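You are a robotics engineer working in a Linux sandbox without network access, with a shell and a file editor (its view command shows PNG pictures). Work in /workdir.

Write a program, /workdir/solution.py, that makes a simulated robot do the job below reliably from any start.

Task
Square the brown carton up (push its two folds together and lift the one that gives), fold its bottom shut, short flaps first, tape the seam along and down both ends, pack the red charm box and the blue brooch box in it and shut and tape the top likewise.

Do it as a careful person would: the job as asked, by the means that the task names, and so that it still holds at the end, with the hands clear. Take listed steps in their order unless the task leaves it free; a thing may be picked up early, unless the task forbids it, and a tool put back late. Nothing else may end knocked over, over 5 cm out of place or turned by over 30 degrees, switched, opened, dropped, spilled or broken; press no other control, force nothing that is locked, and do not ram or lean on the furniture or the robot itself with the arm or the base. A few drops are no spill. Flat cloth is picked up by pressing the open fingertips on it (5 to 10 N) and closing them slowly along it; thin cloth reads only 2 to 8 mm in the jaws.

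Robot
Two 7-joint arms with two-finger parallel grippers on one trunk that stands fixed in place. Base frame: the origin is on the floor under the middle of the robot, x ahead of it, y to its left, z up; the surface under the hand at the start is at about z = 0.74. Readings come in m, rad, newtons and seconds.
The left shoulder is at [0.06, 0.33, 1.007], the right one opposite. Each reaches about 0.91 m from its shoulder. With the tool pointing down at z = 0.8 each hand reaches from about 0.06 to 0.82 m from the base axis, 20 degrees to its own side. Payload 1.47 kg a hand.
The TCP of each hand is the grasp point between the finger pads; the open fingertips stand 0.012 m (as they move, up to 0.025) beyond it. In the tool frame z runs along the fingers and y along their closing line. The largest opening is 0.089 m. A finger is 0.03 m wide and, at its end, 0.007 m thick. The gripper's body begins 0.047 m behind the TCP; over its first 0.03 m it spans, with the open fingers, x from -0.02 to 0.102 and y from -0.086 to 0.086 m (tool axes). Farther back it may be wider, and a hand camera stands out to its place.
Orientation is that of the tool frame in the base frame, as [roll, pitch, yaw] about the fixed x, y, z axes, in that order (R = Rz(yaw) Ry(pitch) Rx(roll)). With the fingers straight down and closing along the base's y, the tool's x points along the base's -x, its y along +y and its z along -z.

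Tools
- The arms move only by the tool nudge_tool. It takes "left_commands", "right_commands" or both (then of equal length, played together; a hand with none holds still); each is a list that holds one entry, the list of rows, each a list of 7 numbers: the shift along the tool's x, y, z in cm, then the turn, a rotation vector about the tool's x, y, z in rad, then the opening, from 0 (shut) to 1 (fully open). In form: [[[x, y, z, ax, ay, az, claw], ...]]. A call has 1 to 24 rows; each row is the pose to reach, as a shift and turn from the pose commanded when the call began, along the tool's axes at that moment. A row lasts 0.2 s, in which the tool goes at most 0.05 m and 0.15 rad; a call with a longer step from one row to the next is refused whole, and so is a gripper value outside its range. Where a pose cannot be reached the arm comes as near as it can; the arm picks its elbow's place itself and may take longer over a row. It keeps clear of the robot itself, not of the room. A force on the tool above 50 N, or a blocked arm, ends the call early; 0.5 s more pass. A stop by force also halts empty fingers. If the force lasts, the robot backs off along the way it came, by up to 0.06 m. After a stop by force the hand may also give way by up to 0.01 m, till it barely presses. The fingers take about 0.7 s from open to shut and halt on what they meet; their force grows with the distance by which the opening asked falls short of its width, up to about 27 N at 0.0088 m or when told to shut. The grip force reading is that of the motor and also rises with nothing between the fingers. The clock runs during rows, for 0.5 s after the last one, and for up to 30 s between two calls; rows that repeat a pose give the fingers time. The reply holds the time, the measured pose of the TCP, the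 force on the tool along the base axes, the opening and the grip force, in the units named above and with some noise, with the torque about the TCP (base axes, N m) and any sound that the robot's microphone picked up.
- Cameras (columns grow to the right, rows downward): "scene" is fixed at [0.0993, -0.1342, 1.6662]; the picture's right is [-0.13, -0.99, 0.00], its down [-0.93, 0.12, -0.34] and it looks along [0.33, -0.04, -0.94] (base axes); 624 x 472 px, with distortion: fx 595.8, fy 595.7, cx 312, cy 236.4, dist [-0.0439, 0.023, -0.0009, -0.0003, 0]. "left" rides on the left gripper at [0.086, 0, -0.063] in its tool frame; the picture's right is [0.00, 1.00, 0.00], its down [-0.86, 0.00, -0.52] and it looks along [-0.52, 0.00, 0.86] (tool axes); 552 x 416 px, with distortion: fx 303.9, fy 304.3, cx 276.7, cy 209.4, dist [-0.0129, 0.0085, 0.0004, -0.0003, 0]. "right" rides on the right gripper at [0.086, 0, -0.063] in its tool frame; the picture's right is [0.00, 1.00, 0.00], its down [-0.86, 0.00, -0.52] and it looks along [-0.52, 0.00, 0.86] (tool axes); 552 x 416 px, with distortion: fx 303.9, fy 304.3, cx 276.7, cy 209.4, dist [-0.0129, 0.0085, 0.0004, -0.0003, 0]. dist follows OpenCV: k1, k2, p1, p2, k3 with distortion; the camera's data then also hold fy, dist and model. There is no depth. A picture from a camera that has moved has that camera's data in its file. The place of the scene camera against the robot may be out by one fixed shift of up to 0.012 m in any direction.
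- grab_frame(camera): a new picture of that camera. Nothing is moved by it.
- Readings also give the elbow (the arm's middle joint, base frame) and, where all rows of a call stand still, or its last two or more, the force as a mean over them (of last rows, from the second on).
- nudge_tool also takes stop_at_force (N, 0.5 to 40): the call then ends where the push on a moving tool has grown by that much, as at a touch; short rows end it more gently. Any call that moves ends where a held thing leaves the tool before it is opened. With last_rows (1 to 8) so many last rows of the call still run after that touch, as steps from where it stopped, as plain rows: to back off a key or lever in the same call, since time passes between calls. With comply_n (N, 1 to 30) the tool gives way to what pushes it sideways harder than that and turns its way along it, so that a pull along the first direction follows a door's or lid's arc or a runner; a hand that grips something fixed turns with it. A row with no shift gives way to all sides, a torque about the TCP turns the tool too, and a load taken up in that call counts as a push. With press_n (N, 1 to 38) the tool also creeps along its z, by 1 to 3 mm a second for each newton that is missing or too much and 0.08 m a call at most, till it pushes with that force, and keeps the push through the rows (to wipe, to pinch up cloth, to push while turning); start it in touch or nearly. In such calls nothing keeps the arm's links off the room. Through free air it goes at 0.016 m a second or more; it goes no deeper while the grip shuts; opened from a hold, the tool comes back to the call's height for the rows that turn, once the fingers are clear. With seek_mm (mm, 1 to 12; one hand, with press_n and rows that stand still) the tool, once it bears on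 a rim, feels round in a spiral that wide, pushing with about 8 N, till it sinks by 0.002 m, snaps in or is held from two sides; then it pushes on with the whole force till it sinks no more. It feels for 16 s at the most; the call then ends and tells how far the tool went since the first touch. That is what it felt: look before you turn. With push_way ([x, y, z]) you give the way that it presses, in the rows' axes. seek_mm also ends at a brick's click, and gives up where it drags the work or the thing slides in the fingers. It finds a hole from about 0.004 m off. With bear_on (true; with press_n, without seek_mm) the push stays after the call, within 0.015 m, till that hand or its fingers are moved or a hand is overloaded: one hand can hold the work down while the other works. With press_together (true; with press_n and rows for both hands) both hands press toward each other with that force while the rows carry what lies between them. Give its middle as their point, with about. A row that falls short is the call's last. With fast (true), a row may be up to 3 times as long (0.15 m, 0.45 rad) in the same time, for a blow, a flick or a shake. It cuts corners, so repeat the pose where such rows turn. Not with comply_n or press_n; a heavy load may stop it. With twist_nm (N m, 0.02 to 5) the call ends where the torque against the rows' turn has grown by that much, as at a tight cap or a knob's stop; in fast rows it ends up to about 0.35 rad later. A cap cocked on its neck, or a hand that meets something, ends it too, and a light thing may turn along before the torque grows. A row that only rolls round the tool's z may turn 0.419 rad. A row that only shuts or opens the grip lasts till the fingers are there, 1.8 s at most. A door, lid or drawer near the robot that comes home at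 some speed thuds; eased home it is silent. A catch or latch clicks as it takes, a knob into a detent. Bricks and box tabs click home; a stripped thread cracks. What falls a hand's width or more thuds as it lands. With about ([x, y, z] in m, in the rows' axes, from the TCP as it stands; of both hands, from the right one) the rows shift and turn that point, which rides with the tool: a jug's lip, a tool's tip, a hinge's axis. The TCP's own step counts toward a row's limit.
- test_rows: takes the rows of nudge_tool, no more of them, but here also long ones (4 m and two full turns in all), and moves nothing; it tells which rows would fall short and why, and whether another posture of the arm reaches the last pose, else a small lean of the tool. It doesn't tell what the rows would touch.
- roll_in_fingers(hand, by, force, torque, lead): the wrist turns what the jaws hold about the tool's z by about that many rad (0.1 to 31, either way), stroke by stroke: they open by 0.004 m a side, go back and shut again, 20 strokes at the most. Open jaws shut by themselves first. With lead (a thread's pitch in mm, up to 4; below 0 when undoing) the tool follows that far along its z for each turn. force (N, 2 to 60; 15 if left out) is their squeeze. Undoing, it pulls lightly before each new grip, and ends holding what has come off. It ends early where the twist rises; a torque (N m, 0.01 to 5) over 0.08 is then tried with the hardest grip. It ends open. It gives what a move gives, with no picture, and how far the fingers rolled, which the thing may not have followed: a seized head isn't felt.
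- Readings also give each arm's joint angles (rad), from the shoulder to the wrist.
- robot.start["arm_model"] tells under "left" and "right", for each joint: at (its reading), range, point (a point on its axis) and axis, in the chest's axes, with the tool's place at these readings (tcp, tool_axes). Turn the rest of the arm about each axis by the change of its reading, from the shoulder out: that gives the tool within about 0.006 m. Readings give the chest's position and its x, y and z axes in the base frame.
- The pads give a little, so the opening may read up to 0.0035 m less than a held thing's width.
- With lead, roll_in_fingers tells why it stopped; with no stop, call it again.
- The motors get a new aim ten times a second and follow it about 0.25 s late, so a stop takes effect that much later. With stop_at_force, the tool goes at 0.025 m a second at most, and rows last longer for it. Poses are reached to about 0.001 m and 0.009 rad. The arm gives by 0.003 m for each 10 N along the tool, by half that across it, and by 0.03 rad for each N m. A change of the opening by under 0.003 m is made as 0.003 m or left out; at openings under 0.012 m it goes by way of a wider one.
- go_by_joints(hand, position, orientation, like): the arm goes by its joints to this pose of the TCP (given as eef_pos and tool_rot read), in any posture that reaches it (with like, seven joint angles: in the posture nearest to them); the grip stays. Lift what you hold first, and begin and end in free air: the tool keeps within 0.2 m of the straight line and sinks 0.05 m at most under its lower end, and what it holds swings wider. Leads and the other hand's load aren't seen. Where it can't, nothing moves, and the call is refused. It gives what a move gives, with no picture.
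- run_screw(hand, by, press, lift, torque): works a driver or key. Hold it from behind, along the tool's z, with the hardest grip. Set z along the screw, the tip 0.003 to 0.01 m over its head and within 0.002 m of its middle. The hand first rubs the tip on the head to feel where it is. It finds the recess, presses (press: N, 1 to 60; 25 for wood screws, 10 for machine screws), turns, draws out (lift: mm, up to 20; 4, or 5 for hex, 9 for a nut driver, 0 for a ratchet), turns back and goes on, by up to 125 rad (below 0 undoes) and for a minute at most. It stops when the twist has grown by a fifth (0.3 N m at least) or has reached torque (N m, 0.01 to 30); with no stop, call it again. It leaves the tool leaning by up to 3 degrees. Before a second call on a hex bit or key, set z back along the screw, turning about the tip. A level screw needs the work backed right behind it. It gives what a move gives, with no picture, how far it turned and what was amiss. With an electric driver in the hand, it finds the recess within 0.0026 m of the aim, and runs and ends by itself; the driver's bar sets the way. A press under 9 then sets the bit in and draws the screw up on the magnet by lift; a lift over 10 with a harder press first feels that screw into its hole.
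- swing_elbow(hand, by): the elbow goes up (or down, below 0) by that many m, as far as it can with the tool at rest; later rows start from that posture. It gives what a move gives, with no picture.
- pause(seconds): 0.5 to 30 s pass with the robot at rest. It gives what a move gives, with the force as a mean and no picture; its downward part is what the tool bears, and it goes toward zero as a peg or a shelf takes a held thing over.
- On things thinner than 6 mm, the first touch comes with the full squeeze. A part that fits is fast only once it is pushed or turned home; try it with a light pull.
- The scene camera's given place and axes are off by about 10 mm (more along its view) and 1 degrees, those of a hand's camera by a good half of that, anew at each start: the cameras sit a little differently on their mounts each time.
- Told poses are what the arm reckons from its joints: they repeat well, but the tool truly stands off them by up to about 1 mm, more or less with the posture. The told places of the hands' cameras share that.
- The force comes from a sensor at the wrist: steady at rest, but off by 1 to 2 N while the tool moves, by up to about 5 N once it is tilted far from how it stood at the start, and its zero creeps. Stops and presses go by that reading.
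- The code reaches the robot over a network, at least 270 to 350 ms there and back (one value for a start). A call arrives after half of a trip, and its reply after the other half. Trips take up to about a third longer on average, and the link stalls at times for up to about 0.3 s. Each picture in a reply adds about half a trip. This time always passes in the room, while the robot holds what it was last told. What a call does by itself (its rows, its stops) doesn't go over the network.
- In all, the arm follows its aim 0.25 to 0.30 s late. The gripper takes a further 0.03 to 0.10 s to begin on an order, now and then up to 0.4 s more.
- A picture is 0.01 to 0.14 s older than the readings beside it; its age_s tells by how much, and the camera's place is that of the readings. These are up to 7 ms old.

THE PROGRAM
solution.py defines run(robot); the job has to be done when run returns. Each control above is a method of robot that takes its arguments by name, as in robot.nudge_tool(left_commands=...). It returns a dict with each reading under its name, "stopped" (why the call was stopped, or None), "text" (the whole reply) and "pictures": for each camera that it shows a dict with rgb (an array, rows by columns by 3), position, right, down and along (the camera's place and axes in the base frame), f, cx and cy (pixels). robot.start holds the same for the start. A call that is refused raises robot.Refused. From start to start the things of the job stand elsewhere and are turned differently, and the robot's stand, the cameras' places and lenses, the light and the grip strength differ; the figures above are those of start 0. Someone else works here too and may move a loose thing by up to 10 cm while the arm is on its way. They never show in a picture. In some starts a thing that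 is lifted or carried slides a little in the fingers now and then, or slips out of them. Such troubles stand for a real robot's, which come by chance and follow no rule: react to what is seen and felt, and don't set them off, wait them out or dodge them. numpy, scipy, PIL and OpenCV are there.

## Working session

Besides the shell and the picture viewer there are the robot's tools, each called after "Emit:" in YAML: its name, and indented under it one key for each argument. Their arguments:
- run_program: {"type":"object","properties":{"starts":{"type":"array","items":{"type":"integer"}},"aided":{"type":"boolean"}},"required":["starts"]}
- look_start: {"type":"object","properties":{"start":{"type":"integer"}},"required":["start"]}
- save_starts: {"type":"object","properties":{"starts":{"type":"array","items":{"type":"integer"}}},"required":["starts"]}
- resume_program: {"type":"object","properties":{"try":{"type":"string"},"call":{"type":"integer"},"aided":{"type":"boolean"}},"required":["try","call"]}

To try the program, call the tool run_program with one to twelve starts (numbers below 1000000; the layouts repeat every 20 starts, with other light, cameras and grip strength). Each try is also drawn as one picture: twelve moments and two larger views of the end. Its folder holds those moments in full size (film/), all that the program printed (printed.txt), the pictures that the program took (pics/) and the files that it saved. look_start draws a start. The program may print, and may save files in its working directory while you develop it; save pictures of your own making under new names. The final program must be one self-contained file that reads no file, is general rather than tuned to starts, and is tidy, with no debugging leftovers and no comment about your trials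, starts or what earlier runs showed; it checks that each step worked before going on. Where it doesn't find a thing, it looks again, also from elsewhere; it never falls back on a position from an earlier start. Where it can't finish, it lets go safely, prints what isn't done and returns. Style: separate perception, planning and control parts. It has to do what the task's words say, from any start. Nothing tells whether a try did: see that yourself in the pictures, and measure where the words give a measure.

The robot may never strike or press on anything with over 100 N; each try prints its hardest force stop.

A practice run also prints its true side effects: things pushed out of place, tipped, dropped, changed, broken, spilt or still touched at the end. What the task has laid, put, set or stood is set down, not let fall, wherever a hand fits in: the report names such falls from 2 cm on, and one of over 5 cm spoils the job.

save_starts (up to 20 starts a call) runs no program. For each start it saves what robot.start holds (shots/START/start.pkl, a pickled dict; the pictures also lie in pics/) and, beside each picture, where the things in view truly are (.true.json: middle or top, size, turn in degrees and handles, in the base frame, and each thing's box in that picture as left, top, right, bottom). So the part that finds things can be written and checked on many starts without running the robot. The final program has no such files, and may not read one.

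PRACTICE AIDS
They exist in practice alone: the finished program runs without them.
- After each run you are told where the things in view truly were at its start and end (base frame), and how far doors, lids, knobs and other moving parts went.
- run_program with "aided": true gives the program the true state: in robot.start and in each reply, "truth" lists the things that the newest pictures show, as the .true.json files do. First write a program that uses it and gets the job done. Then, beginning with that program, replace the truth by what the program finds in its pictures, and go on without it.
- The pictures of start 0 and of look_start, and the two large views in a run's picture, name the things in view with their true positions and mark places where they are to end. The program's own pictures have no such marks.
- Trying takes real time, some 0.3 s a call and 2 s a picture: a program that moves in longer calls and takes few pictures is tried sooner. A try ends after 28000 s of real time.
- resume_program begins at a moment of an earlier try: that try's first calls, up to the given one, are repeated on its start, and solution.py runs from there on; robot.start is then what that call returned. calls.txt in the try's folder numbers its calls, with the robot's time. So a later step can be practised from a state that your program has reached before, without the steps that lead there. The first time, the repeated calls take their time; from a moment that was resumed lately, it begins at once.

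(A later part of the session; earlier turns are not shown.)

```bash
cd /workdir && wc -l src/*.py
```

```text
   158 src/10_geometry.py
   128 src/20_robot_model.py
   316 src/25_things.py
   171 src/30_views.py
   236 src/35_finding.py
    67 src/40_watching.py
   166 src/50_motion_planning.py
   242 src/55_skills.py
   264 src/60_tactics.py
   137 src/70_hands.py
    65 src/75_mover.py
   170 src/78_worker.py
   358 src/80_job.py
     2 src/90_run.py
  2480 total
```

```bash
cd /workdir && cat src/80_job.py
```

```text
# ======================================================================================
# The job
# ======================================================================================

ATTEMPTS = 5
SQUARE_ENOUGH, SHORT_FOLDED, LONG_FOLDED, SHUT = 78, 55, 27, 80


def gun_is_safe(tool_axes):
    """The palm props the gun only while the side that lay uppermost does not turn down."""
    return (tool_axes @ GUN_GRASP.R[2])[..., 2] > -0.3


class Held(NamedTuple):
    """A thing as it lay, the tool's pose on it, and that pose as the hand's camera first saw it."""
    thing: Thing
    grasp: Pose
    first_seen: Pose = None


class Bench:
    """Keeps track of where things are, and brings the hands to them."""

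    def __init__(self, robot):
        self.hands = Hands(robot)
        self.planner = Planner(self.hands.arms)
        self.eyes, self.mover, self.worker = Eyes(self.hands), Mover(self.hands, self.planner), Worker(self.hands)
        self.world, self.rounds = None, 0
        self.views, self.rivals, self.held, self.lost = [], [], {}, {}

    @property
    def carton(self):
        return self.world.things["carton"]

    @property
    def tactics(self):
        return Tactics(self.planner, self.world)

    def adopt(self, world):
        self.world, self.mover.blocks, self.mover.middle = world, world.blocks, world.middle

    def expect(self, carton, *rivals):
        """Note the state that the carton should be in, and others that it may be in instead."""
        self.world.things["carton"], self.rivals = carton, list(rivals)

    def in_hand(self, side):
        thing, grasp, _ = self.held[side]
        return replace(thing, pose=self.hands.pose(side).carry(grasp.inverse()))

    def look(self, *cameras):
        hiding = [block for side in self.held for block in self.in_hand(side).blocks()]
        return [view.without(hiding) for view in self.eyes.look(*cameras)]

    def tour(self):
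        """Bring the free hands' cameras to one viewpoint after another, a little elsewhere each time round."""
        shift = 0.05 * heading(110 * self.rounds) * bool(self.rounds)
        self.rounds += 1
        self.mover.stand_by()
        for side in [side for side in SIDES if side not in self.held]:
            out = self.hands.arms[side].mirror
            y = out * 0.25 - 0.1
            for eye, target, rolls in (((0.33, y, 1.2), (0.62, -0.12, TABLE), (150, 180, 210)),
                                       ((0.38, y - out * 0.22, 1.22), (0.62, out * 0.1 - 0.1, TABLE), (90, -90)),
                                       ((0.36, y - out * 0.05, 1.19), (0.7, -0.12, 0.8), (0,)),
                                       ((0.42, y, 1.28), (0.48, y - out * 0.06, TABLE), (0,))):
                if self.mover.point_camera(side, eye + shift, vec(*target), rolls):
                    yield side
            self.mover.stand_by(side)
        yield from ("scene", *SIDES)

    def survey(self):
        """Look at the table from many places, which also tells how the cameras sit."""
        self.views = [self.hands.picture(camera) for camera in self.tour()]
        self.eyes.calibrate(self.views)
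        self.adopt(first_world(self.views))

    def update(self, sought=()):
        """Take over what the latest views show; returns the names of the things that they do."""
        seen = set()
        for name, thing in {**self.world.things, **self.lost}.items():
            guesses = [thing, *self.rivals] if name == "carton" else [thing]
            sighting = follow_up(self.views, self.world, guesses, name in sought or name in self.lost)
            if believed(sighting):
                self.world.things[name] = sighting.thing
                self.lost.pop(name, None)
                seen.add(name)
        return seen

    def review(self, *wanted):
        """Stand back and see where everything is; look from other places for the carton and what else is wanted."""
        self.mover.stand_by()
        self.views = self.look()
        missing = {"carton", *wanted} - self.update()
        if missing:
            self.views = [view for camera in self.tour() for view in self.look(camera)]
            missing -= self.update(missing)
        if missing:
            raise Setback(f"the {missing.pop()} was not found")
        self.rivals = []

    def approach(self, name, planning):
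        """Bring the hands over a thing that is still where it was seen; returns the plan and its paths."""
        if name in self.lost:
            self.review(name)
        plan, confirmed = None, False
        for _ in range(ATTEMPTS):
            thing = self.world.things[name]
            plan = plan if confirmed else planning(thing)
            if not plan:
                raise Cramped(f"the hands have no room at the {name}")
            self.mover.begin(plan, thing)
            views = unhidden(self.look("scene", *plan.tracks), self.world, thing)
            sighting = refine(views, thing)
            clear = believed(sighting) or confirmed and sighting.support > 0.6 * ENOUGH_SUPPORT[name]
            if clear and sighting.thing.distance(thing) < (0.02 if confirmed else 0.01):
                thing = self.world.things[name] = refine(views + unhidden(self.views, self.world, thing), thing).thing
                paths = plan.paths(thing)
                self.worker.play(paths, "hover")
                return plan, paths
            self.review(name)
            confirmed = self.world.things[name].distance(thing) < 0.005
        raise Setback(f"the {name} does not keep still")

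    def work_on_carton(self, planning, action, outcomes=None):
        """Do something to the carton and see what has become of it; outcomes gives its likely states."""
        plan, paths = self.approach("carton", planning)
        self.expect(*(outcomes(self.carton) if outcomes else [plan.goal]), self.carton)
        action(paths)
        self.review()

    def seen_grasp(self, side):
        sighting = refine_held(self.eyes.look(side), self.in_hand(side), self.held[side].grasp.p)
        return sighting.thing.pose.inverse().carry(self.hands.pose(side)) if sighting.support > 0.3 else None

    def pick_up(self, name, planning, grasp, width, load):
        paths = self.approach(name, planning)[1]
        side, = paths
        self.worker.grasp(paths, width)
        self.hands.load[side], self.held[side] = load, Held(self.world.things.pop(name), grasp)
        self.held[side] = self.held[side]._replace(first_seen=self.seen_grasp(side))
        self.worker.play(paths, "lift", step=0.012)

    def present_grasp(self, side):
        """The tool's pose on the thing that it holds, which may have slid in the fingers."""
        _, grasp, first_seen = self.held[side]
        if not self.hands.holds(side):
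            raise Setback("the hand lost what it held")
        seen = first_seen and self.seen_grasp(side)
        return seen.carry(first_seen.inverse()).carry(grasp) if seen else grasp

    def put_down(self, side, there, open_grip):
        plan = self.tactics.put_back(there, side, self.held[side].grasp, open_grip)
        if not plan:
            raise Setback(f"the place for the {there.name} is out of reach")
        self.mover.begin(plan, there)
        self.worker.set_down({side: putting_back(there, self.present_grasp(side), open_grip)})
        self.let_go(side)
        self.world.things[there.name] = there
        self.review(there.name)

    def let_go(self, side):
        self.hands.load[side], self.mover.allowed[side] = NO_LOAD, None
        return self.held.pop(side).thing

    def recover(self):
        """After a setback, get clear and see how things stand."""
        for side in [side for side in self.held if not self.hands.holds(side)]:
            thing = self.let_go(side)
            self.lost[thing.name] = thing
        if self.world:
            self.worker.withdraw(self.carton)
            self.review()


class Job(Bench):
    """Each step looks, plans, acts and checks; after a Setback it can be run again."""

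    def __init__(self, robot):
        super().__init__(robot)
        self.gun_home, self.berth_way, self.packed = None, None, {}

    def square(self):
        for limit in (EASY, HARD, HARD):
            if self.carton.skew < 10 and worst([self.tactics.square(self.carton)]) > limit:
                self.work_on_carton(self.tactics.drag_to_square, self.worker.drag)
        for deepest in OVERFOLD + vec(0, 6, 12):
            if self.carton.skew < SQUARE_ENOUGH:
                self.work_on_carton(partial(self.tactics.square, deepest=deepest), self.worker.square,
                                    lambda carton: [carton.opened(skew) for skew in (86, 70, 50, 30)])
        if self.carton.skew < SQUARE_ENOUGH:
            raise Setback("the carton is not square")

    def turn_up(self, end):
        def need(carton):
            return [self.tactics.fold_short(carton) if end == BOTTOM else self.tactics.carry(carton, carton, 0.02)]

        for _ in range(6):
            if self.carton.upper_end == end:
                return
            self.work_on_carton(lambda carton: self.tactics.tip_toward(carton, end, need), self.worker.tip)
        raise Setback("the carton did not turn over")

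    def make_room(self, need):
        """Carry the carton to where what comes next is easy, unless it is so already."""
        lift = 0.005 if self.packed else 0.02
        for limit in (EASY, HARD):
            if worst(need(self.carton)) > limit:
                self.work_on_carton(lambda carton: self.tactics.carry_for(carton, need, lift), self.worker.carry)

    def fold_short(self, end):
        self.turn_up(end)
        for deepest in SHORT_FOLD + vec(0, 10):
            if self.carton.short_flaps.min() < SHORT_FOLDED:
                if not self.tactics.fold_short(self.carton):
                    self.make_room(lambda carton: [self.tactics.fold_short(carton)])
                self.work_on_carton(partial(self.tactics.fold_short, deepest=deepest), self.worker.fold_short,
                                    lambda carton: [carton.folded(angle) for angle in (SHORT_REST, SHORT_REST / 2)])
        if self.carton.short_flaps.min() < SHORT_FOLDED:
            raise Setback("the short flaps did not stay down")

    def fold_long(self):
        if self.carton.long_flaps.max() < LONG_FOLDED:
            self.make_room(self.tactics.for_taping)
        if self.carton.long_flaps.min() < LONG_FOLDED:
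            self.work_on_carton(self.tactics.fold_long, self.worker.fold_long, lambda carton: [
                carton.folded(90, angles) for angles in (LONG_REST, (LONG_REST, 0), (0, LONG_REST))])
        if self.carton.long_flaps.min() < LONG_FOLDED:
            raise Setback("the long flaps did not fold")

    def take_gun(self):
        if not self.held:
            self.pick_up("tape gun", self.tactics.take_gun, GUN_GRASP, HANDLE_HIGH[1] - HANDLE_LOW[1], gun_load(GUN_GRASP))
        self.gun_home = self.gun_home or self.held["right"].thing
        self.mover.allowed["right"] = gun_is_safe

    def tape(self):
        self.take_gun()
        plans = self.tactics.tape(self.carton)
        if not plans:
            raise Setback("the seam is out of the gun's reach")
        rolling, shut, steady = plans
        self.mover.begin(rolling, self.carton)
        self.mover.begin(shut, self.carton)
        views = self.look("scene", "left")
        sighting = refine(views, self.carton)
        if sighting.support < 0.4 or sighting.thing.distance(self.carton) > 0.015:
            raise Setback("the carton has moved")
        self.expect(refine(views + self.views, self.carton).thing)
        gun = {"right": taping(self.carton, self.present_grasp("right"), *rolling.tracks["right"].choice)}
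        self.expect(self.carton.folded(90, 90), self.carton.folded(90, LONG_REST))
        with self.worker.holding(shut.paths(self.carton)):
            self.worker.start_tape(gun)
        self.mover.stand_by("left")
        self.worker.play(gun, "along", step=0.008)
        self.mover.begin(steady, self.carton)
        with self.worker.holding(steady.paths(self.carton)):
            self.worker.finish_tape(gun)
        self.review()
        if self.carton.long_flaps.min() < SHUT or tape_gaps(self.views, self.carton):
            raise Setback("the tape does not cover the seam")
        self.expect(self.carton.sealed())

    def put_gun_back(self):
        if not self.held:
            self.review("tape gun")
        if self.held or self.world.things["tape gun"].distance(self.gun_home) > 0.03:
            self.take_gun()
            self.put_down("right", self.gun_home, 0.55)
        self.gun_home = None

    def take_box(self, box):
        if not self.held:
            self.pick_up(box.name, self.tactics.take_box, box_grasp(box), 2 * box.half[1], box_load(box, box_grasp(box)))
        return next(iter(self.held))

    def clear_table(self):
        """Put the box that is most in the way further off."""
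        for box in sorted(self.world.boxes, key=lambda box: box.blocks()[0].distance(self.world.middle)):
            take = self.tactics.take_box(box)
            there = take and self.tactics.out_of_the_way(box, *take.tracks)
            if there:
                return self.put_down(self.take_box(box), there, 1.0)

    def prepare_packing(self):
        self.make_room(self.tactics.for_packing)
        plans = self.tactics.for_packing(self.carton)
        if worst(plans) == np.inf:
            raise Cramped("the carton cannot be packed where it stands")
        self.berth_way, = (track.choice for track in plans[0].tracks.values())

    def is_inside(self, box):
        """Look into the carton for a box, from right above it if it does not show at once."""
        if shows_inside(self.views, self.carton, box):
            return True
        for side in SIDES:
            if self.mover.point_camera(side, at_height(self.carton.pose.p, TABLE + 0.4), self.carton.pose.p):
                return shows_inside(self.look(side), self.carton, box)
        return False

    def pack(self, colour):
        box = Box.lying(colour)
        if box.name not in self.lost or not self.is_inside(box):
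            side = self.take_box(box)
            self.approach("carton", lambda carton: self.tactics.pack(carton, box, box_grasp(box), side, [self.berth_way]))
            self.worker.set_down({side: packing(self.carton, box, self.present_grasp(side), *self.berth_way)})
            lay = self.let_go(side)
            self.review()
            if not self.is_inside(box):
                self.lost[box.name] = lay
                raise Setback(f"the {box.name} is not in the carton")
        self.packed[box.name] = self.lost.pop(box.name, box)
        self.mover.stand_by()

    def steps(self):
        def closing(name, end):
            return [(f"fold the {name}'s short flaps", partial(self.fold_short, end)),
                    (f"fold the {name}'s long flaps", self.fold_long), ("take the tape gun", self.take_gun),
                    (f"tape the {name}", self.tape), ("put the tape gun back", self.put_gun_back)]

        return [("find the things", self.survey), ("square the carton up", self.square),
                ("turn its bottom up", partial(self.turn_up, BOTTOM)), *closing("bottom", BOTTOM),
                ("turn its top up", partial(self.turn_up, TOP)), ("set it ready for packing", self.prepare_packing),
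                ("pack the red box", partial(self.pack, "red")), ("pack the blue box", partial(self.pack, "blue")),
                *closing("top", TOP)]

    def attempt(self, name, step):
        """Try a step till it works; tells whether it did."""
        trouble = None
        for _ in range(ATTEMPTS):
            try:
                if trouble:
                    self.recover()
                if isinstance(trouble, Cramped) and not self.held:
                    self.clear_table()
                step()
                return True
            except (Setback, self.hands.robot.Refused) as setback:
                trouble = setback
                print(f"Could not {name} yet: {setback}")
        return False

    def give_up(self):
        """Put down what is held and get clear."""
        with suppress(Setback, self.hands.robot.Refused):
            self.recover()
        for side, held in list(self.held.items()):
            with suppress(Setback, self.hands.robot.Refused):
                self.put_down(side, held.thing, 0.8)

    def do(self):
        steps = self.steps()
        while steps and self.attempt(*steps[0]):
            del steps[0]
        if steps:
            self.give_up()
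            print("Not done:", "; ".join(name for name, _ in steps))
```

```bash
cd /workdir && cat src/55_skills.py src/78_worker.py
```

```text
# ======================================================================================
# Planning: skills
#
# A skill gives one hand's path as named stages, each a list of poses; the first pose hovers clear
# of the work. In skills for two hands, role is 1 or -1 and tells which side of the carton is whose.
# ======================================================================================

HOVER = 0.10
GUN_GRASP = Pose(vec(-0.205, 0.033, 0.0), frame(leaning(X, 45), X))


def located(origin, **stages):
    return {name: [origin.carry(pose) for pose in poses] for name, poses in stages.items()}


def level_frame(thing, z, role=1):
    return Pose(at_height(thing.pose.p, z), turn(UP, thing.yaw + (role < 0) * 180))


def glide(start, goal, t):
    """A level frame part of the way between two things' places; it turns by the shorter way."""
    return Pose(at_height(start.pose.p * (1 - t) + goal.pose.p * t, TABLE),
                turn(UP, start.yaw + t * wrap(goal.yaw - start.yaw)))


def dragging(start, goal, role, spot, lean, roll):
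    """Press a fingertip on the flat carton and slide it."""
    spot = role * vec(*spot, 0.0)
    touch = touching(spot + UP * 3 * BOARD, UP, frame(leaning(-unit(spot), lean), turn(UP, roll) @ spot))
    first, last = glide(start, goal, 0), glide(start, goal, 1)
    return {**located(first, hover=[touch.shifted(UP * HOVER)], near=[touch.shifted(UP * 0.012)], touch=[touch]),
            "slide": [glide(start, goal, t).carry(touch) for t in np.linspace(0, 1, 7)[1:]],
            **located(last, leave=[touch.shifted(UP * HOVER)])}


def fold_stop(skew, press, camera):
    """A shut finger that backs the fold which stays on the table."""
    lean = np.interp(skew, (45, 90), (0, 36))
    edge = vec(press - HALF_LENGTH - np.interp(skew, (30, 90), (0, BOARD)), 0, 0.0015 + 2 * FINGER_THICKNESS * sin(lean))
    return tip_at(edge - (X * cos(lean) + UP * sin(lean)) * FINGER_THICKNESS, frame(leaning(X, lean), Y * camera))


def fold_lifter(skew, press, camera, grip=0.5):
    """Half-open jaws that lift the other fold with one pad and come to sit astride it."""
    wall, span = X * cos(skew) + UP * sin(skew), grip * JAW_SPAN
    fold = vec(HALF_LENGTH, 0, BOARD) + 2 * HALF_WIDTH * wall
    if skew >= 85:
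        lean = (180 - skew) / 2
        pad = fold + BOARD * (UP + X * (1 + cos(skew)) / sin(skew)) - wall * (span * sin(lean) / sin(skew) + press)
    else:
        lean, depth = np.interp(skew, (10, 60, 85), (20, 40, 47)), np.interp(skew, (2, 10, 45, 75), (-4, 0, 15, 24))
        slope = max(skew, 90 - lean)
        pad = fold + BOARD * np.cross(Y, wall) - depth / 1000 * (X * cos(slope) + UP * sin(slope)) - X * press
    return tip_at(pad + (UP * sin(lean) - X * cos(lean)) * span / 2, frame(leaning(-X, lean), Y * camera), grip)


def squaring(carton, deepest, role, camera):
    """Push the folds together while one is lifted, then fold past square, for the card springs back."""
    origin = level_frame(carton, TABLE).carry(Pose(-X * HALF_WIDTH * cos(carton.skew), np.eye(3)))
    hand = fold_lifter if role > 0 else fold_stop
    steps = ((2, 0.004), (8, 0.012), (12, 0.016), (20, 0.011), (30, 0.004)), ((45, 0.002), (60, 0.001), (75, 0.001))
    ready = hand(np.clip(carton.skew, 2, 80), -0.008, camera)
    near = ready.shifted(-ready.R[:, 2] * np.interp(carton.skew, (2, 30), (0.02, 0.05)))
    pop, rise = ([hand(skew, press, camera) for skew, press in part if skew > carton.skew - 3] for part in steps)
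    rise.append(hand(90, 0.0, camera))
    if role > 0:
        pin = [hand(92, 0.006, camera)]
        clear = pin * 2
        overfold = [hand(skew, np.interp(skew, (100, 125), (0.006, 0.003)), camera) for skew in np.linspace(99, deepest, 7)]
        back = [hand(skew, 0.002, camera) for skew in np.linspace(deepest, 84, 6)[1:]]
        leave = [back[-1].shifted((X + UP) * d) for d in (0.008, 0.07)]
    else:
        pin = rise[-1:]
        clear = [rise[-1].shifted(by) for by in ((UP - X) * 0.03, vec(-0.13, 0, 0.17))]
        overfold, back, leave = clear[-1:] * 7, clear[-1:] * 5, clear[-1:] * 2
    return located(origin, hover=[near.shifted(UP * 0.08)], near=[near], down=[ready], pop=pop or [ready], rise=rise,
                   pin=pin, clear=clear, overfold=overfold, back=back, leave=leave)


def quarter_turn(carton, axis, sense, spot, swing):
    """The carton along a quarter turn about its own x or y, on the way to a spot and swung about the upright."""
    def at(t):
        tipped = carton.tipped(carton.pose.R[:, axis], 90 * sense * t)
        return tipped.moved(*(spot - tipped.pose.p)[:2] * t, swing * t)
    return [carton] + [at(t) for t in np.linspace(0, 1, 9)]


def tipping(course, axis, sense, role, cone, bias, grip=0.6):
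    """Pinch opposite walls between the hands' fingertips, turn the carton just clear of the table and set it down."""
    start, end = course[0].pose, course[-1].pose
    pivot, half = start.R[:, axis], (HALF_LENGTH, HALF_WIDTH)[axis] + BOARD
    inward = -role * pivot
    R = frame(inward * cos(cone) - turn(pivot, bias - 45 * sense) @ UP * sin(cone), -inward)
    touch = start.inverse().carry(touching(start.p - inward * half, -inward, R, grip))

    def hand(pose, press, lift=0.0):
        return pose.carry(touch.shifted(inward @ start.R * press)).shifted(UP * lift)

    return {"hover": [hand(start, -0.03, HOVER)], "near": [hand(start, -0.015)], "pinch": [hand(start, 0.004)],
            "turn": [hand(carton.pose, 0.004, 0.014) for carton in course[1:]], "down": [hand(end, 0.004)],
            "release": [hand(end, -0.02)], "leave": [hand(end, -0.05, HOVER + 0.03)]}


def carrying(start, goal, lift, role, camera):
    """Take the carton by a standing long flap and move it."""
    flap_top = start.pose.p[2] - TABLE + LONG_HINGE + FLAP
    hold = tip_at(vec(0, role * (HALF_WIDTH + BOARD / 2), flap_top - 0.045), frame(-UP, X * camera))
    above, around = hold.shifted(UP * 0.085).gripping(0.5), hold.gripping(0.5)
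    return {**located(glide(start, goal, 0), hover=[above], near=[around]),
            "carry": [glide(start, goal, t).carry(hold.shifted(UP * lift)) for t in np.linspace(0, 1, 7)],
            **located(glide(start, goal, 1), down=[hold], release=[around], leave=[above])}


def flap_push(hinge, angle, radius, lean):
    """The shut hand against a flap at an angle; the hinge's middle is given from the carton's."""
    outward = unit(at_height(hinge, 0))
    along, face = UP * cos(angle) - outward * sin(angle), UP * sin(angle) + outward * cos(angle)
    return touching(hinge + along * radius + face * BOARD, face, frame(leaning(-outward, lean), outward))


def short_folding(carton, deepest, role):
    """Push the short flaps in, further than they are to stay; the hands' pushes cancel, so the carton stays put."""
    def push(angle):
        return flap_push(vec(HALF_LENGTH, 0, SHORT_HINGE), angle, 0.058, 15)

    return located(level_frame(carton, carton.pose.p[2], role), hover=[push(-22).shifted(UP * 0.07)], near=[push(-22)],
                   fold=[push(a) for a in np.linspace(-5, deepest, 11)], back=[push(a) for a in np.linspace(117, 45, 5)],
                   leave=[push(45).shifted(vec(0.06, 0, 0.09))])


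def long_folding(carton, first, role, lean=37):
    """Fold the long flaps in, one after the other.

    Raised short flaps would jam them, so the second hand's open jaws hold those down till the first flap does.
    A push from the side would tip the carton over, so the fingers' ends bear down on the flap's edge.
    """
    hinge, R = vec(0, HALF_WIDTH, LONG_HINGE), frame(leaning(-Y, lean), Y)

    def push(angle):
        if angle > 90 - lean:
            return flap_push(hinge, angle, 0.056, lean)
        edge = hinge + turn(X, angle) @ vec(0, BOARD, FLAP)
        return tip_at(edge + R @ vec(np.interp(angle, (0, 50), (-0.002, 0.012)), 0, 0.004), R)

    ready, fold = push(0).shifted(-R[:, 2] * 0.015), [push(a) for a in np.linspace(0, 100, 9)]
    if role == first:
        stages = dict(hover=[ready.shifted(UP * 0.04)], near=[ready], hold=[ready], first=fold,
                      cross=fold[-1:] * 3, second=fold[-1:] * 9)
    else:
        hold = tip_at(vec(0, 0.031, SHORT_HINGE + BOARD - 0.018), frame(-UP, Y), 1.0)
        stages = dict(hover=[hold.shifted(UP * 0.13)], near=[hold.shifted(UP * 0.06)], hold=[hold], first=[hold] * 9,
                      cross=[hold.shifted(UP * 0.13), ready.shifted(UP * 0.03), ready], second=fold)
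    return located(level_frame(carton, carton.pose.p[2], role), **stages,
                   back=[flap_push(hinge, a, 0.056, lean) for a in np.linspace(83, 15, 5)],
                   leave=[flap_push(hinge, 15, 0.056, lean).shifted(vec(0, 0.04, 0.07))])


def shutting(carton, direction, camera, lean, twist):
    """Press both long flaps shut ahead of the tape gun, a finger on each."""
    R = frame(leaning(heading(twist), lean), heading(twist) * camera)
    spot = X * 0.065 + heading(twist) * FINGER_HALF_WIDTH * np.sign(lean)
    steps = ((0.055, 1.0), (0.04, 0.85), (0.03, 0.75), (0.02, 0.62), (0.01, 0.55), (0.003, 0.52), (-0.006, 0.52))
    press = [touching(spot + UP * z, UP, R, min(1.0, grip / cos(twist) + abs(twist) / 250)) for z, grip in steps]
    return located(level_frame(carton, carton.lid_height, direction), hover=[press[0].shifted(UP * 0.05)], press=press)


def steadying(carton, direction, camera, lean, toward):
    """Press on the taped part of the lid, behind the tape gun, so that the carton does not slide."""
    touch = touching(X * -0.06, UP, frame(leaning(heading(toward), lean), heading(toward) * camera))
    return located(level_frame(carton, carton.lid_height, direction),
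                   hover=[touch.shifted(UP * 0.07)], press=[touch.shifted(-UP * 0.003)])


def taping(carton, grasp, direction):
    """Roll the gun up one end, along the seam and down the other end, and tilt its blade through the tape."""
    def gun(along, height, tilt):
        nose = leaning(-X, tilt)
        return Pose(vec(along, 0, height), np.column_stack([nose, np.cross(Y, nose), Y])).carry(grasp)

    wall, lid, tail = HALF_LENGTH + BOARD + ROLLER, ROLLER - 0.005, -0.05
    pressed = wall - 0.007
    return located(
        level_frame(carton, carton.lid_height, direction),
        hover=[gun(-wall - 0.03, 0.0, 5)], near=[gun(-wall - 0.012, tail, 5)], stick=[gun(-pressed, tail, 5)],
        climb=[gun(-pressed, 0.004, 5)], onto=[gun(0.006 - pressed, lid, 5), gun(-0.1, lid, 5)], start=[gun(-0.04, lid, 5)],
        along=[gun(0.0, lid, 15), gun(0.04, lid, 30), gun(0.085, lid, 45)],
        corner=[gun(wall - 0.008, lid + 0.001, 45), gun(wall + 0.001, 0.002, 45), gun(wall + 0.004, -0.006, 45),
                gun(wall + 0.004, -0.014, 45)],
        meet=[gun(pressed + 0.002, -0.014, 45)],
        down=[gun(pressed + 0.002, tail, 45)],
        cut=[gun(pressed + 0.002, tail, 40), gun(pressed + 0.004, tail, 35)],
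        leave=[gun(wall + 0.025, tail + 0.005, 35), gun(wall + 0.03, 0.06, 35)])


def gun_handling(gun, grasp):
    """Take the gun by its handle. Its nose would droop, but the tilted hand's palm props its tail."""
    around = grasp.gripping(0.55)
    return located(gun.pose, hover=[around.shifted(vec(0.01, 0, 0.085))], around=[around],
                   lift=[grasp.shifted(UP * 0.03), grasp.shifted(vec(0.04, 0, 0.09))])


def putting_back(thing, grasp, open_grip):
    """Set a thing down where it is to lie, and let go of it."""
    free = grasp.gripping(open_grip)
    return located(thing.pose, hover=[grasp.shifted(vec(0.02, 0, 0.09))], near=[grasp.shifted(UP * 0.02)], down=[grasp],
                   release=[free], leave=[free.shifted(vec(0.01, 0, 0.085))])


class Berth(NamedTuple):
    """A box's place in the carton, and how the hand holds it so as to fit in there too."""
    along: float
    across: float
    yaw: float
    roll: float
    pitch: float
    offset: float


BERTHS = {"red": Berth(0.036, -0.010, 39, -8, -24, 0.027), "blue": Berth(-0.047, 0.018, 33, 12, 7, -0.019)}


def box_grasp(box):
    berth, grip = BERTHS[box.colour], 2 * box.half[1] / JAW_SPAN
    R = turn(Y, berth.pitch) @ np.diag([1.0, -1.0, -1.0])
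    return tip_at(vec(berth.offset, 0, box.half[2] - 0.014), R, grip).gripping(grip - 0.004 / JAW_SPAN)


def box_taking(box, end):
    hold = box_grasp(box)
    around = hold.gripping(1.0)
    return located(level_frame(box, box.pose.p[2], end), hover=[around.shifted(UP * 0.08)], around=[around],
                   lift=[hold.shifted(UP * 0.02), hold.shifted(UP * 0.09)])


def packing(carton, box, grasp, end, mirror):
    """Lower a box to its berth, or to the berth's mirror image, and let go of it."""
    berth = BERTHS[box.colour]
    R = turn(UP, berth.yaw * mirror) @ turn(X, berth.roll * mirror)
    hold = Pose(vec(berth.along, berth.across * mirror, np.abs(R[2]) @ box.half), R).carry(grasp)
    free = hold.gripping((2 * box.half[1] + 0.006) / JAW_SPAN)
    return located(level_frame(carton, carton.floor_height, end), hover=[hold.shifted(UP * 0.195)], near=[hold.shifted(UP * 0.016)],
                   down=[hold], release=[free], leave=[free.shifted(UP * 0.195)])
def adjusted(poses, planned, actual):
    """Poses with the same offset, in the tool's own axes, as an actual pose has from a planned one."""
    offset = planned.inverse().carry(actual)
    return [pose.carry(offset).gripping(pose.grip) for pose in poses]


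class Worker:
    """Plays the skills' paths, given by side and stage, and feels whether they take hold."""

    def __init__(self, hands):
        self.hands = hands

    def play(self, paths, *stages, step=0.02, guard=None):
        """With a guard the hands go slowly, and it is a setback if they meet that much more force."""
        poses = {side: sum((path[stage] for stage in stages), []) for side, path in paths.items()}
        stop = self.hands.follow(poses, step, **({"stop_at_force": guard} if guard else {}))
        if stop:
            raise Setback(stop)

    def approach(self, paths, *stages):
        self.play(paths, *stages, guard=12)

    def forces(self, paths):
        self.hands.rest()
        return {side: self.hands.force(side) for side in paths}

    def press(self, paths, stage, ways, force, give, later=(), step=0.008):
        """Play a stage that ends in touch, set the push, and pass on to later stages how far that took the hands."""
        unloaded = self.forces(paths)
        self.play(paths, stage, step=step)
        if self.hands.bear(ways, force, unloaded, give) < 0.5 * force:
            raise Setback("the hand did not meet the carton")
        for side, path in paths.items():
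            path.update({name: adjusted(path[name], path[stage][-1], self.hands.aim[side]) for name in later})

    def drag(self, paths):
        self.approach(paths, "near")
        for side, path in paths.items():
            self.press({side: path}, "touch", {side: -UP}, 7.0, 0.0004, ["slide"], step=0.004)
        self.play(paths, "slide", step=0.012)
        self.play(paths, "leave")

    def square(self, paths):
        self.approach(paths, "near", "down")
        unloaded = self.forces(paths)
        self.play(paths, "pop", step=0.005)
        if min(norm(self.hands.force(side) - unloaded[side]) for side in paths) > 16:
            self.play(paths, "down", "near", "hover", step=0.01)
            raise Setback("the fold did not give")
        self.play(paths, "rise", step=0.01)
        self.play(paths, "pin", step=0.005)
        lifter = max(paths, key=lambda side: self.hands.aim[side].p[2])
        self.hands.bear({lifter: -UP}, 15.0, unloaded, 0.0006)
        extra = self.hands.aim[lifter].p - paths[lifter]["pin"][0].p
        for stage, shares in (("clear", (1, 1)), ("overfold", (1, 0.7, 0.4, 0.2, 0, 0, 0))):
            paths[lifter][stage] = [pose.shifted(extra * share) for pose, share in zip(paths[lifter][stage], shares)]
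        self.play(paths, "clear")
        self.play(paths, "overfold", "back", "leave", step=0.015)

    def tip(self, paths):
        self.approach(paths, "near")
        ways = {side: unit(path["pinch"][0].p - path["near"][0].p) for side, path in paths.items()}
        self.press(paths, "pinch", ways, 9.0, 0.0006, ["turn", "down"], step=0.01)
        self.play(paths, "turn", step=0.025)
        self.play(paths, "down", "release", step=0.008)
        self.play(paths, "leave", step=0.03)

    def carry(self, paths):
        (side, path), = paths.items()
        self.approach(paths, "near")
        self.hands.grip(side, 0.0)
        if not self.hands.holds(side):
            raise Setback("the hand missed the flap")
        self.play(paths, "carry", step=0.015)
        self.play(paths, "down", step=0.008)
        self.hands.grip(side, path["release"][0].grip)
        self.play(paths, "leave")

    def fold_short(self, paths):
        """Flaps that come to rest on what is packed are folded far enough."""
        self.approach(paths, "near")
        self.play({side: {"fold": path["fold"][:-2]} for side, path in paths.items()}, "fold", guard=20)
        self.hands.follow({side: path["fold"][-2:] for side, path in paths.items()}, stop_at_force=7)
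        self.play(paths, "back", "leave")

    def fold_long(self, paths):
        self.approach(paths, "near")
        self.play(paths, "hold", guard=25)
        self.play(paths, "first", guard=35)
        self.play(paths, "cross")
        self.play(paths, "second", guard=35)
        self.play(paths, "back", "leave")

    def grasp(self, paths, width):
        (side, path), = paths.items()
        self.approach(paths, "around")
        self.hands.grip(side, path["lift"][0].grip)
        if not self.hands.holds(side) or abs(self.hands.opening(side) - width + 0.001) > 0.0045:
            self.hands.grip(side, path["around"][0].grip)
            self.play(paths, "hover")
            raise Setback("the grip did not take hold")

    def set_down(self, paths):
        """Lower what is held till it stands, and let go; if it meets something early, take it up again."""
        (side, path), = paths.items()
        self.play(paths, "hover")
        if not self.hands.move(side, *path["near"], step=0.01, stop_at_force=4.0):
            self.hands.move(side, path["down"][0].shifted(-UP * 0.01), step=0.002, stop_at_force=3.0)
        if not self.hands.holds(side):
            raise Setback("the hand lost what it held")
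        if self.hands.aim[side].p[2] > path["down"][0].p[2] + 0.022:
            raise Setback("something is in the way of what is set down")
        self.hands.load[side] = NO_LOAD
        self.hands.grip(side, path["release"][0].grip)
        self.play(paths, "leave", step=0.015)

    @contextmanager
    def holding(self, paths):
        """Keep the left hand pressed on the lid meanwhile."""
        self.play(paths, "hover")
        self.press(paths, "press", {"left": -UP}, 12.0, 0.0005)
        yield
        self.play(paths, "hover")

    def roll_against(self, paths, stage, way, force, give, later):
        self.press(paths, stage, {"right": way}, force, give, later, step=0.006)

    def start_tape(self, paths):
        path = paths["right"]
        self.play(paths, "hover")
        self.approach(paths, "near")
        self.hands.heard = ""
        self.roll_against(paths, "stick", unit(path["stick"][0].p - path["near"][0].p), 4.5, 0.001, ["climb"])
        self.play(paths, "climb", step=0.006)
        self.roll_against(paths, "onto", -UP, 7.5, 0.0005, list(path)[list(path).index("start"):])
        self.play(paths, "start", step=0.006)
        if "rip" not in self.hands.heard:
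            raise Setback("the tape did not stick")

    def finish_tape(self, paths):
        path = paths["right"]
        inward = unit(path["meet"][0].p - path["corner"][-1].p)
        self.play(paths, "corner", step=0.006)
        self.roll_against(paths, "meet", inward, 4.5, 0.0007, ["down", "cut"])
        self.hands.heard = ""
        for extra in (0.0, 0.002, 0.004):
            self.hands.move("right", *(pose.shifted(inward * extra) for pose in path["down"] + path["cut"]), step=0.006)
            if "snap" in self.hands.heard:
                return self.play(paths, "leave", step=0.01)
        raise Setback("the tape was not cut")

    def withdraw(self, carton):
        """Let go of the carton, and raise the hands from wherever they are till they are clear of it."""
        block, = carton.blocks()
        height, paths = block.corners()[:, 2].max() + 0.06, {}
        for side in SIDES:
            loaded = len(self.hands.load[side])
            if self.hands.holds(side) and not loaded:
                self.hands.shift(side, -UP * 0.025, step=0.002, stop_at_force=3.0)
                self.hands.grip(side, 0.5)
            aim = self.hands.aim[side]
            lowest = aim.points(self.hands.spheres(side)[:, :3])[:, 2].min()
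            if lowest < height:
                outside = block.distance(aim.p) > -0.005 and not loaded
                back = aim.shifted(UP * 0.005 + unit(at_height(aim.p - block.centre, 0)) * 0.02 * outside)
                paths[side] = [back, back.shifted(UP * (height - lowest))]
        for side in [*paths] * 2:
            self.hands.move(side, paths[side].pop(0), step=0.01, stop_at_force=15.0)
```

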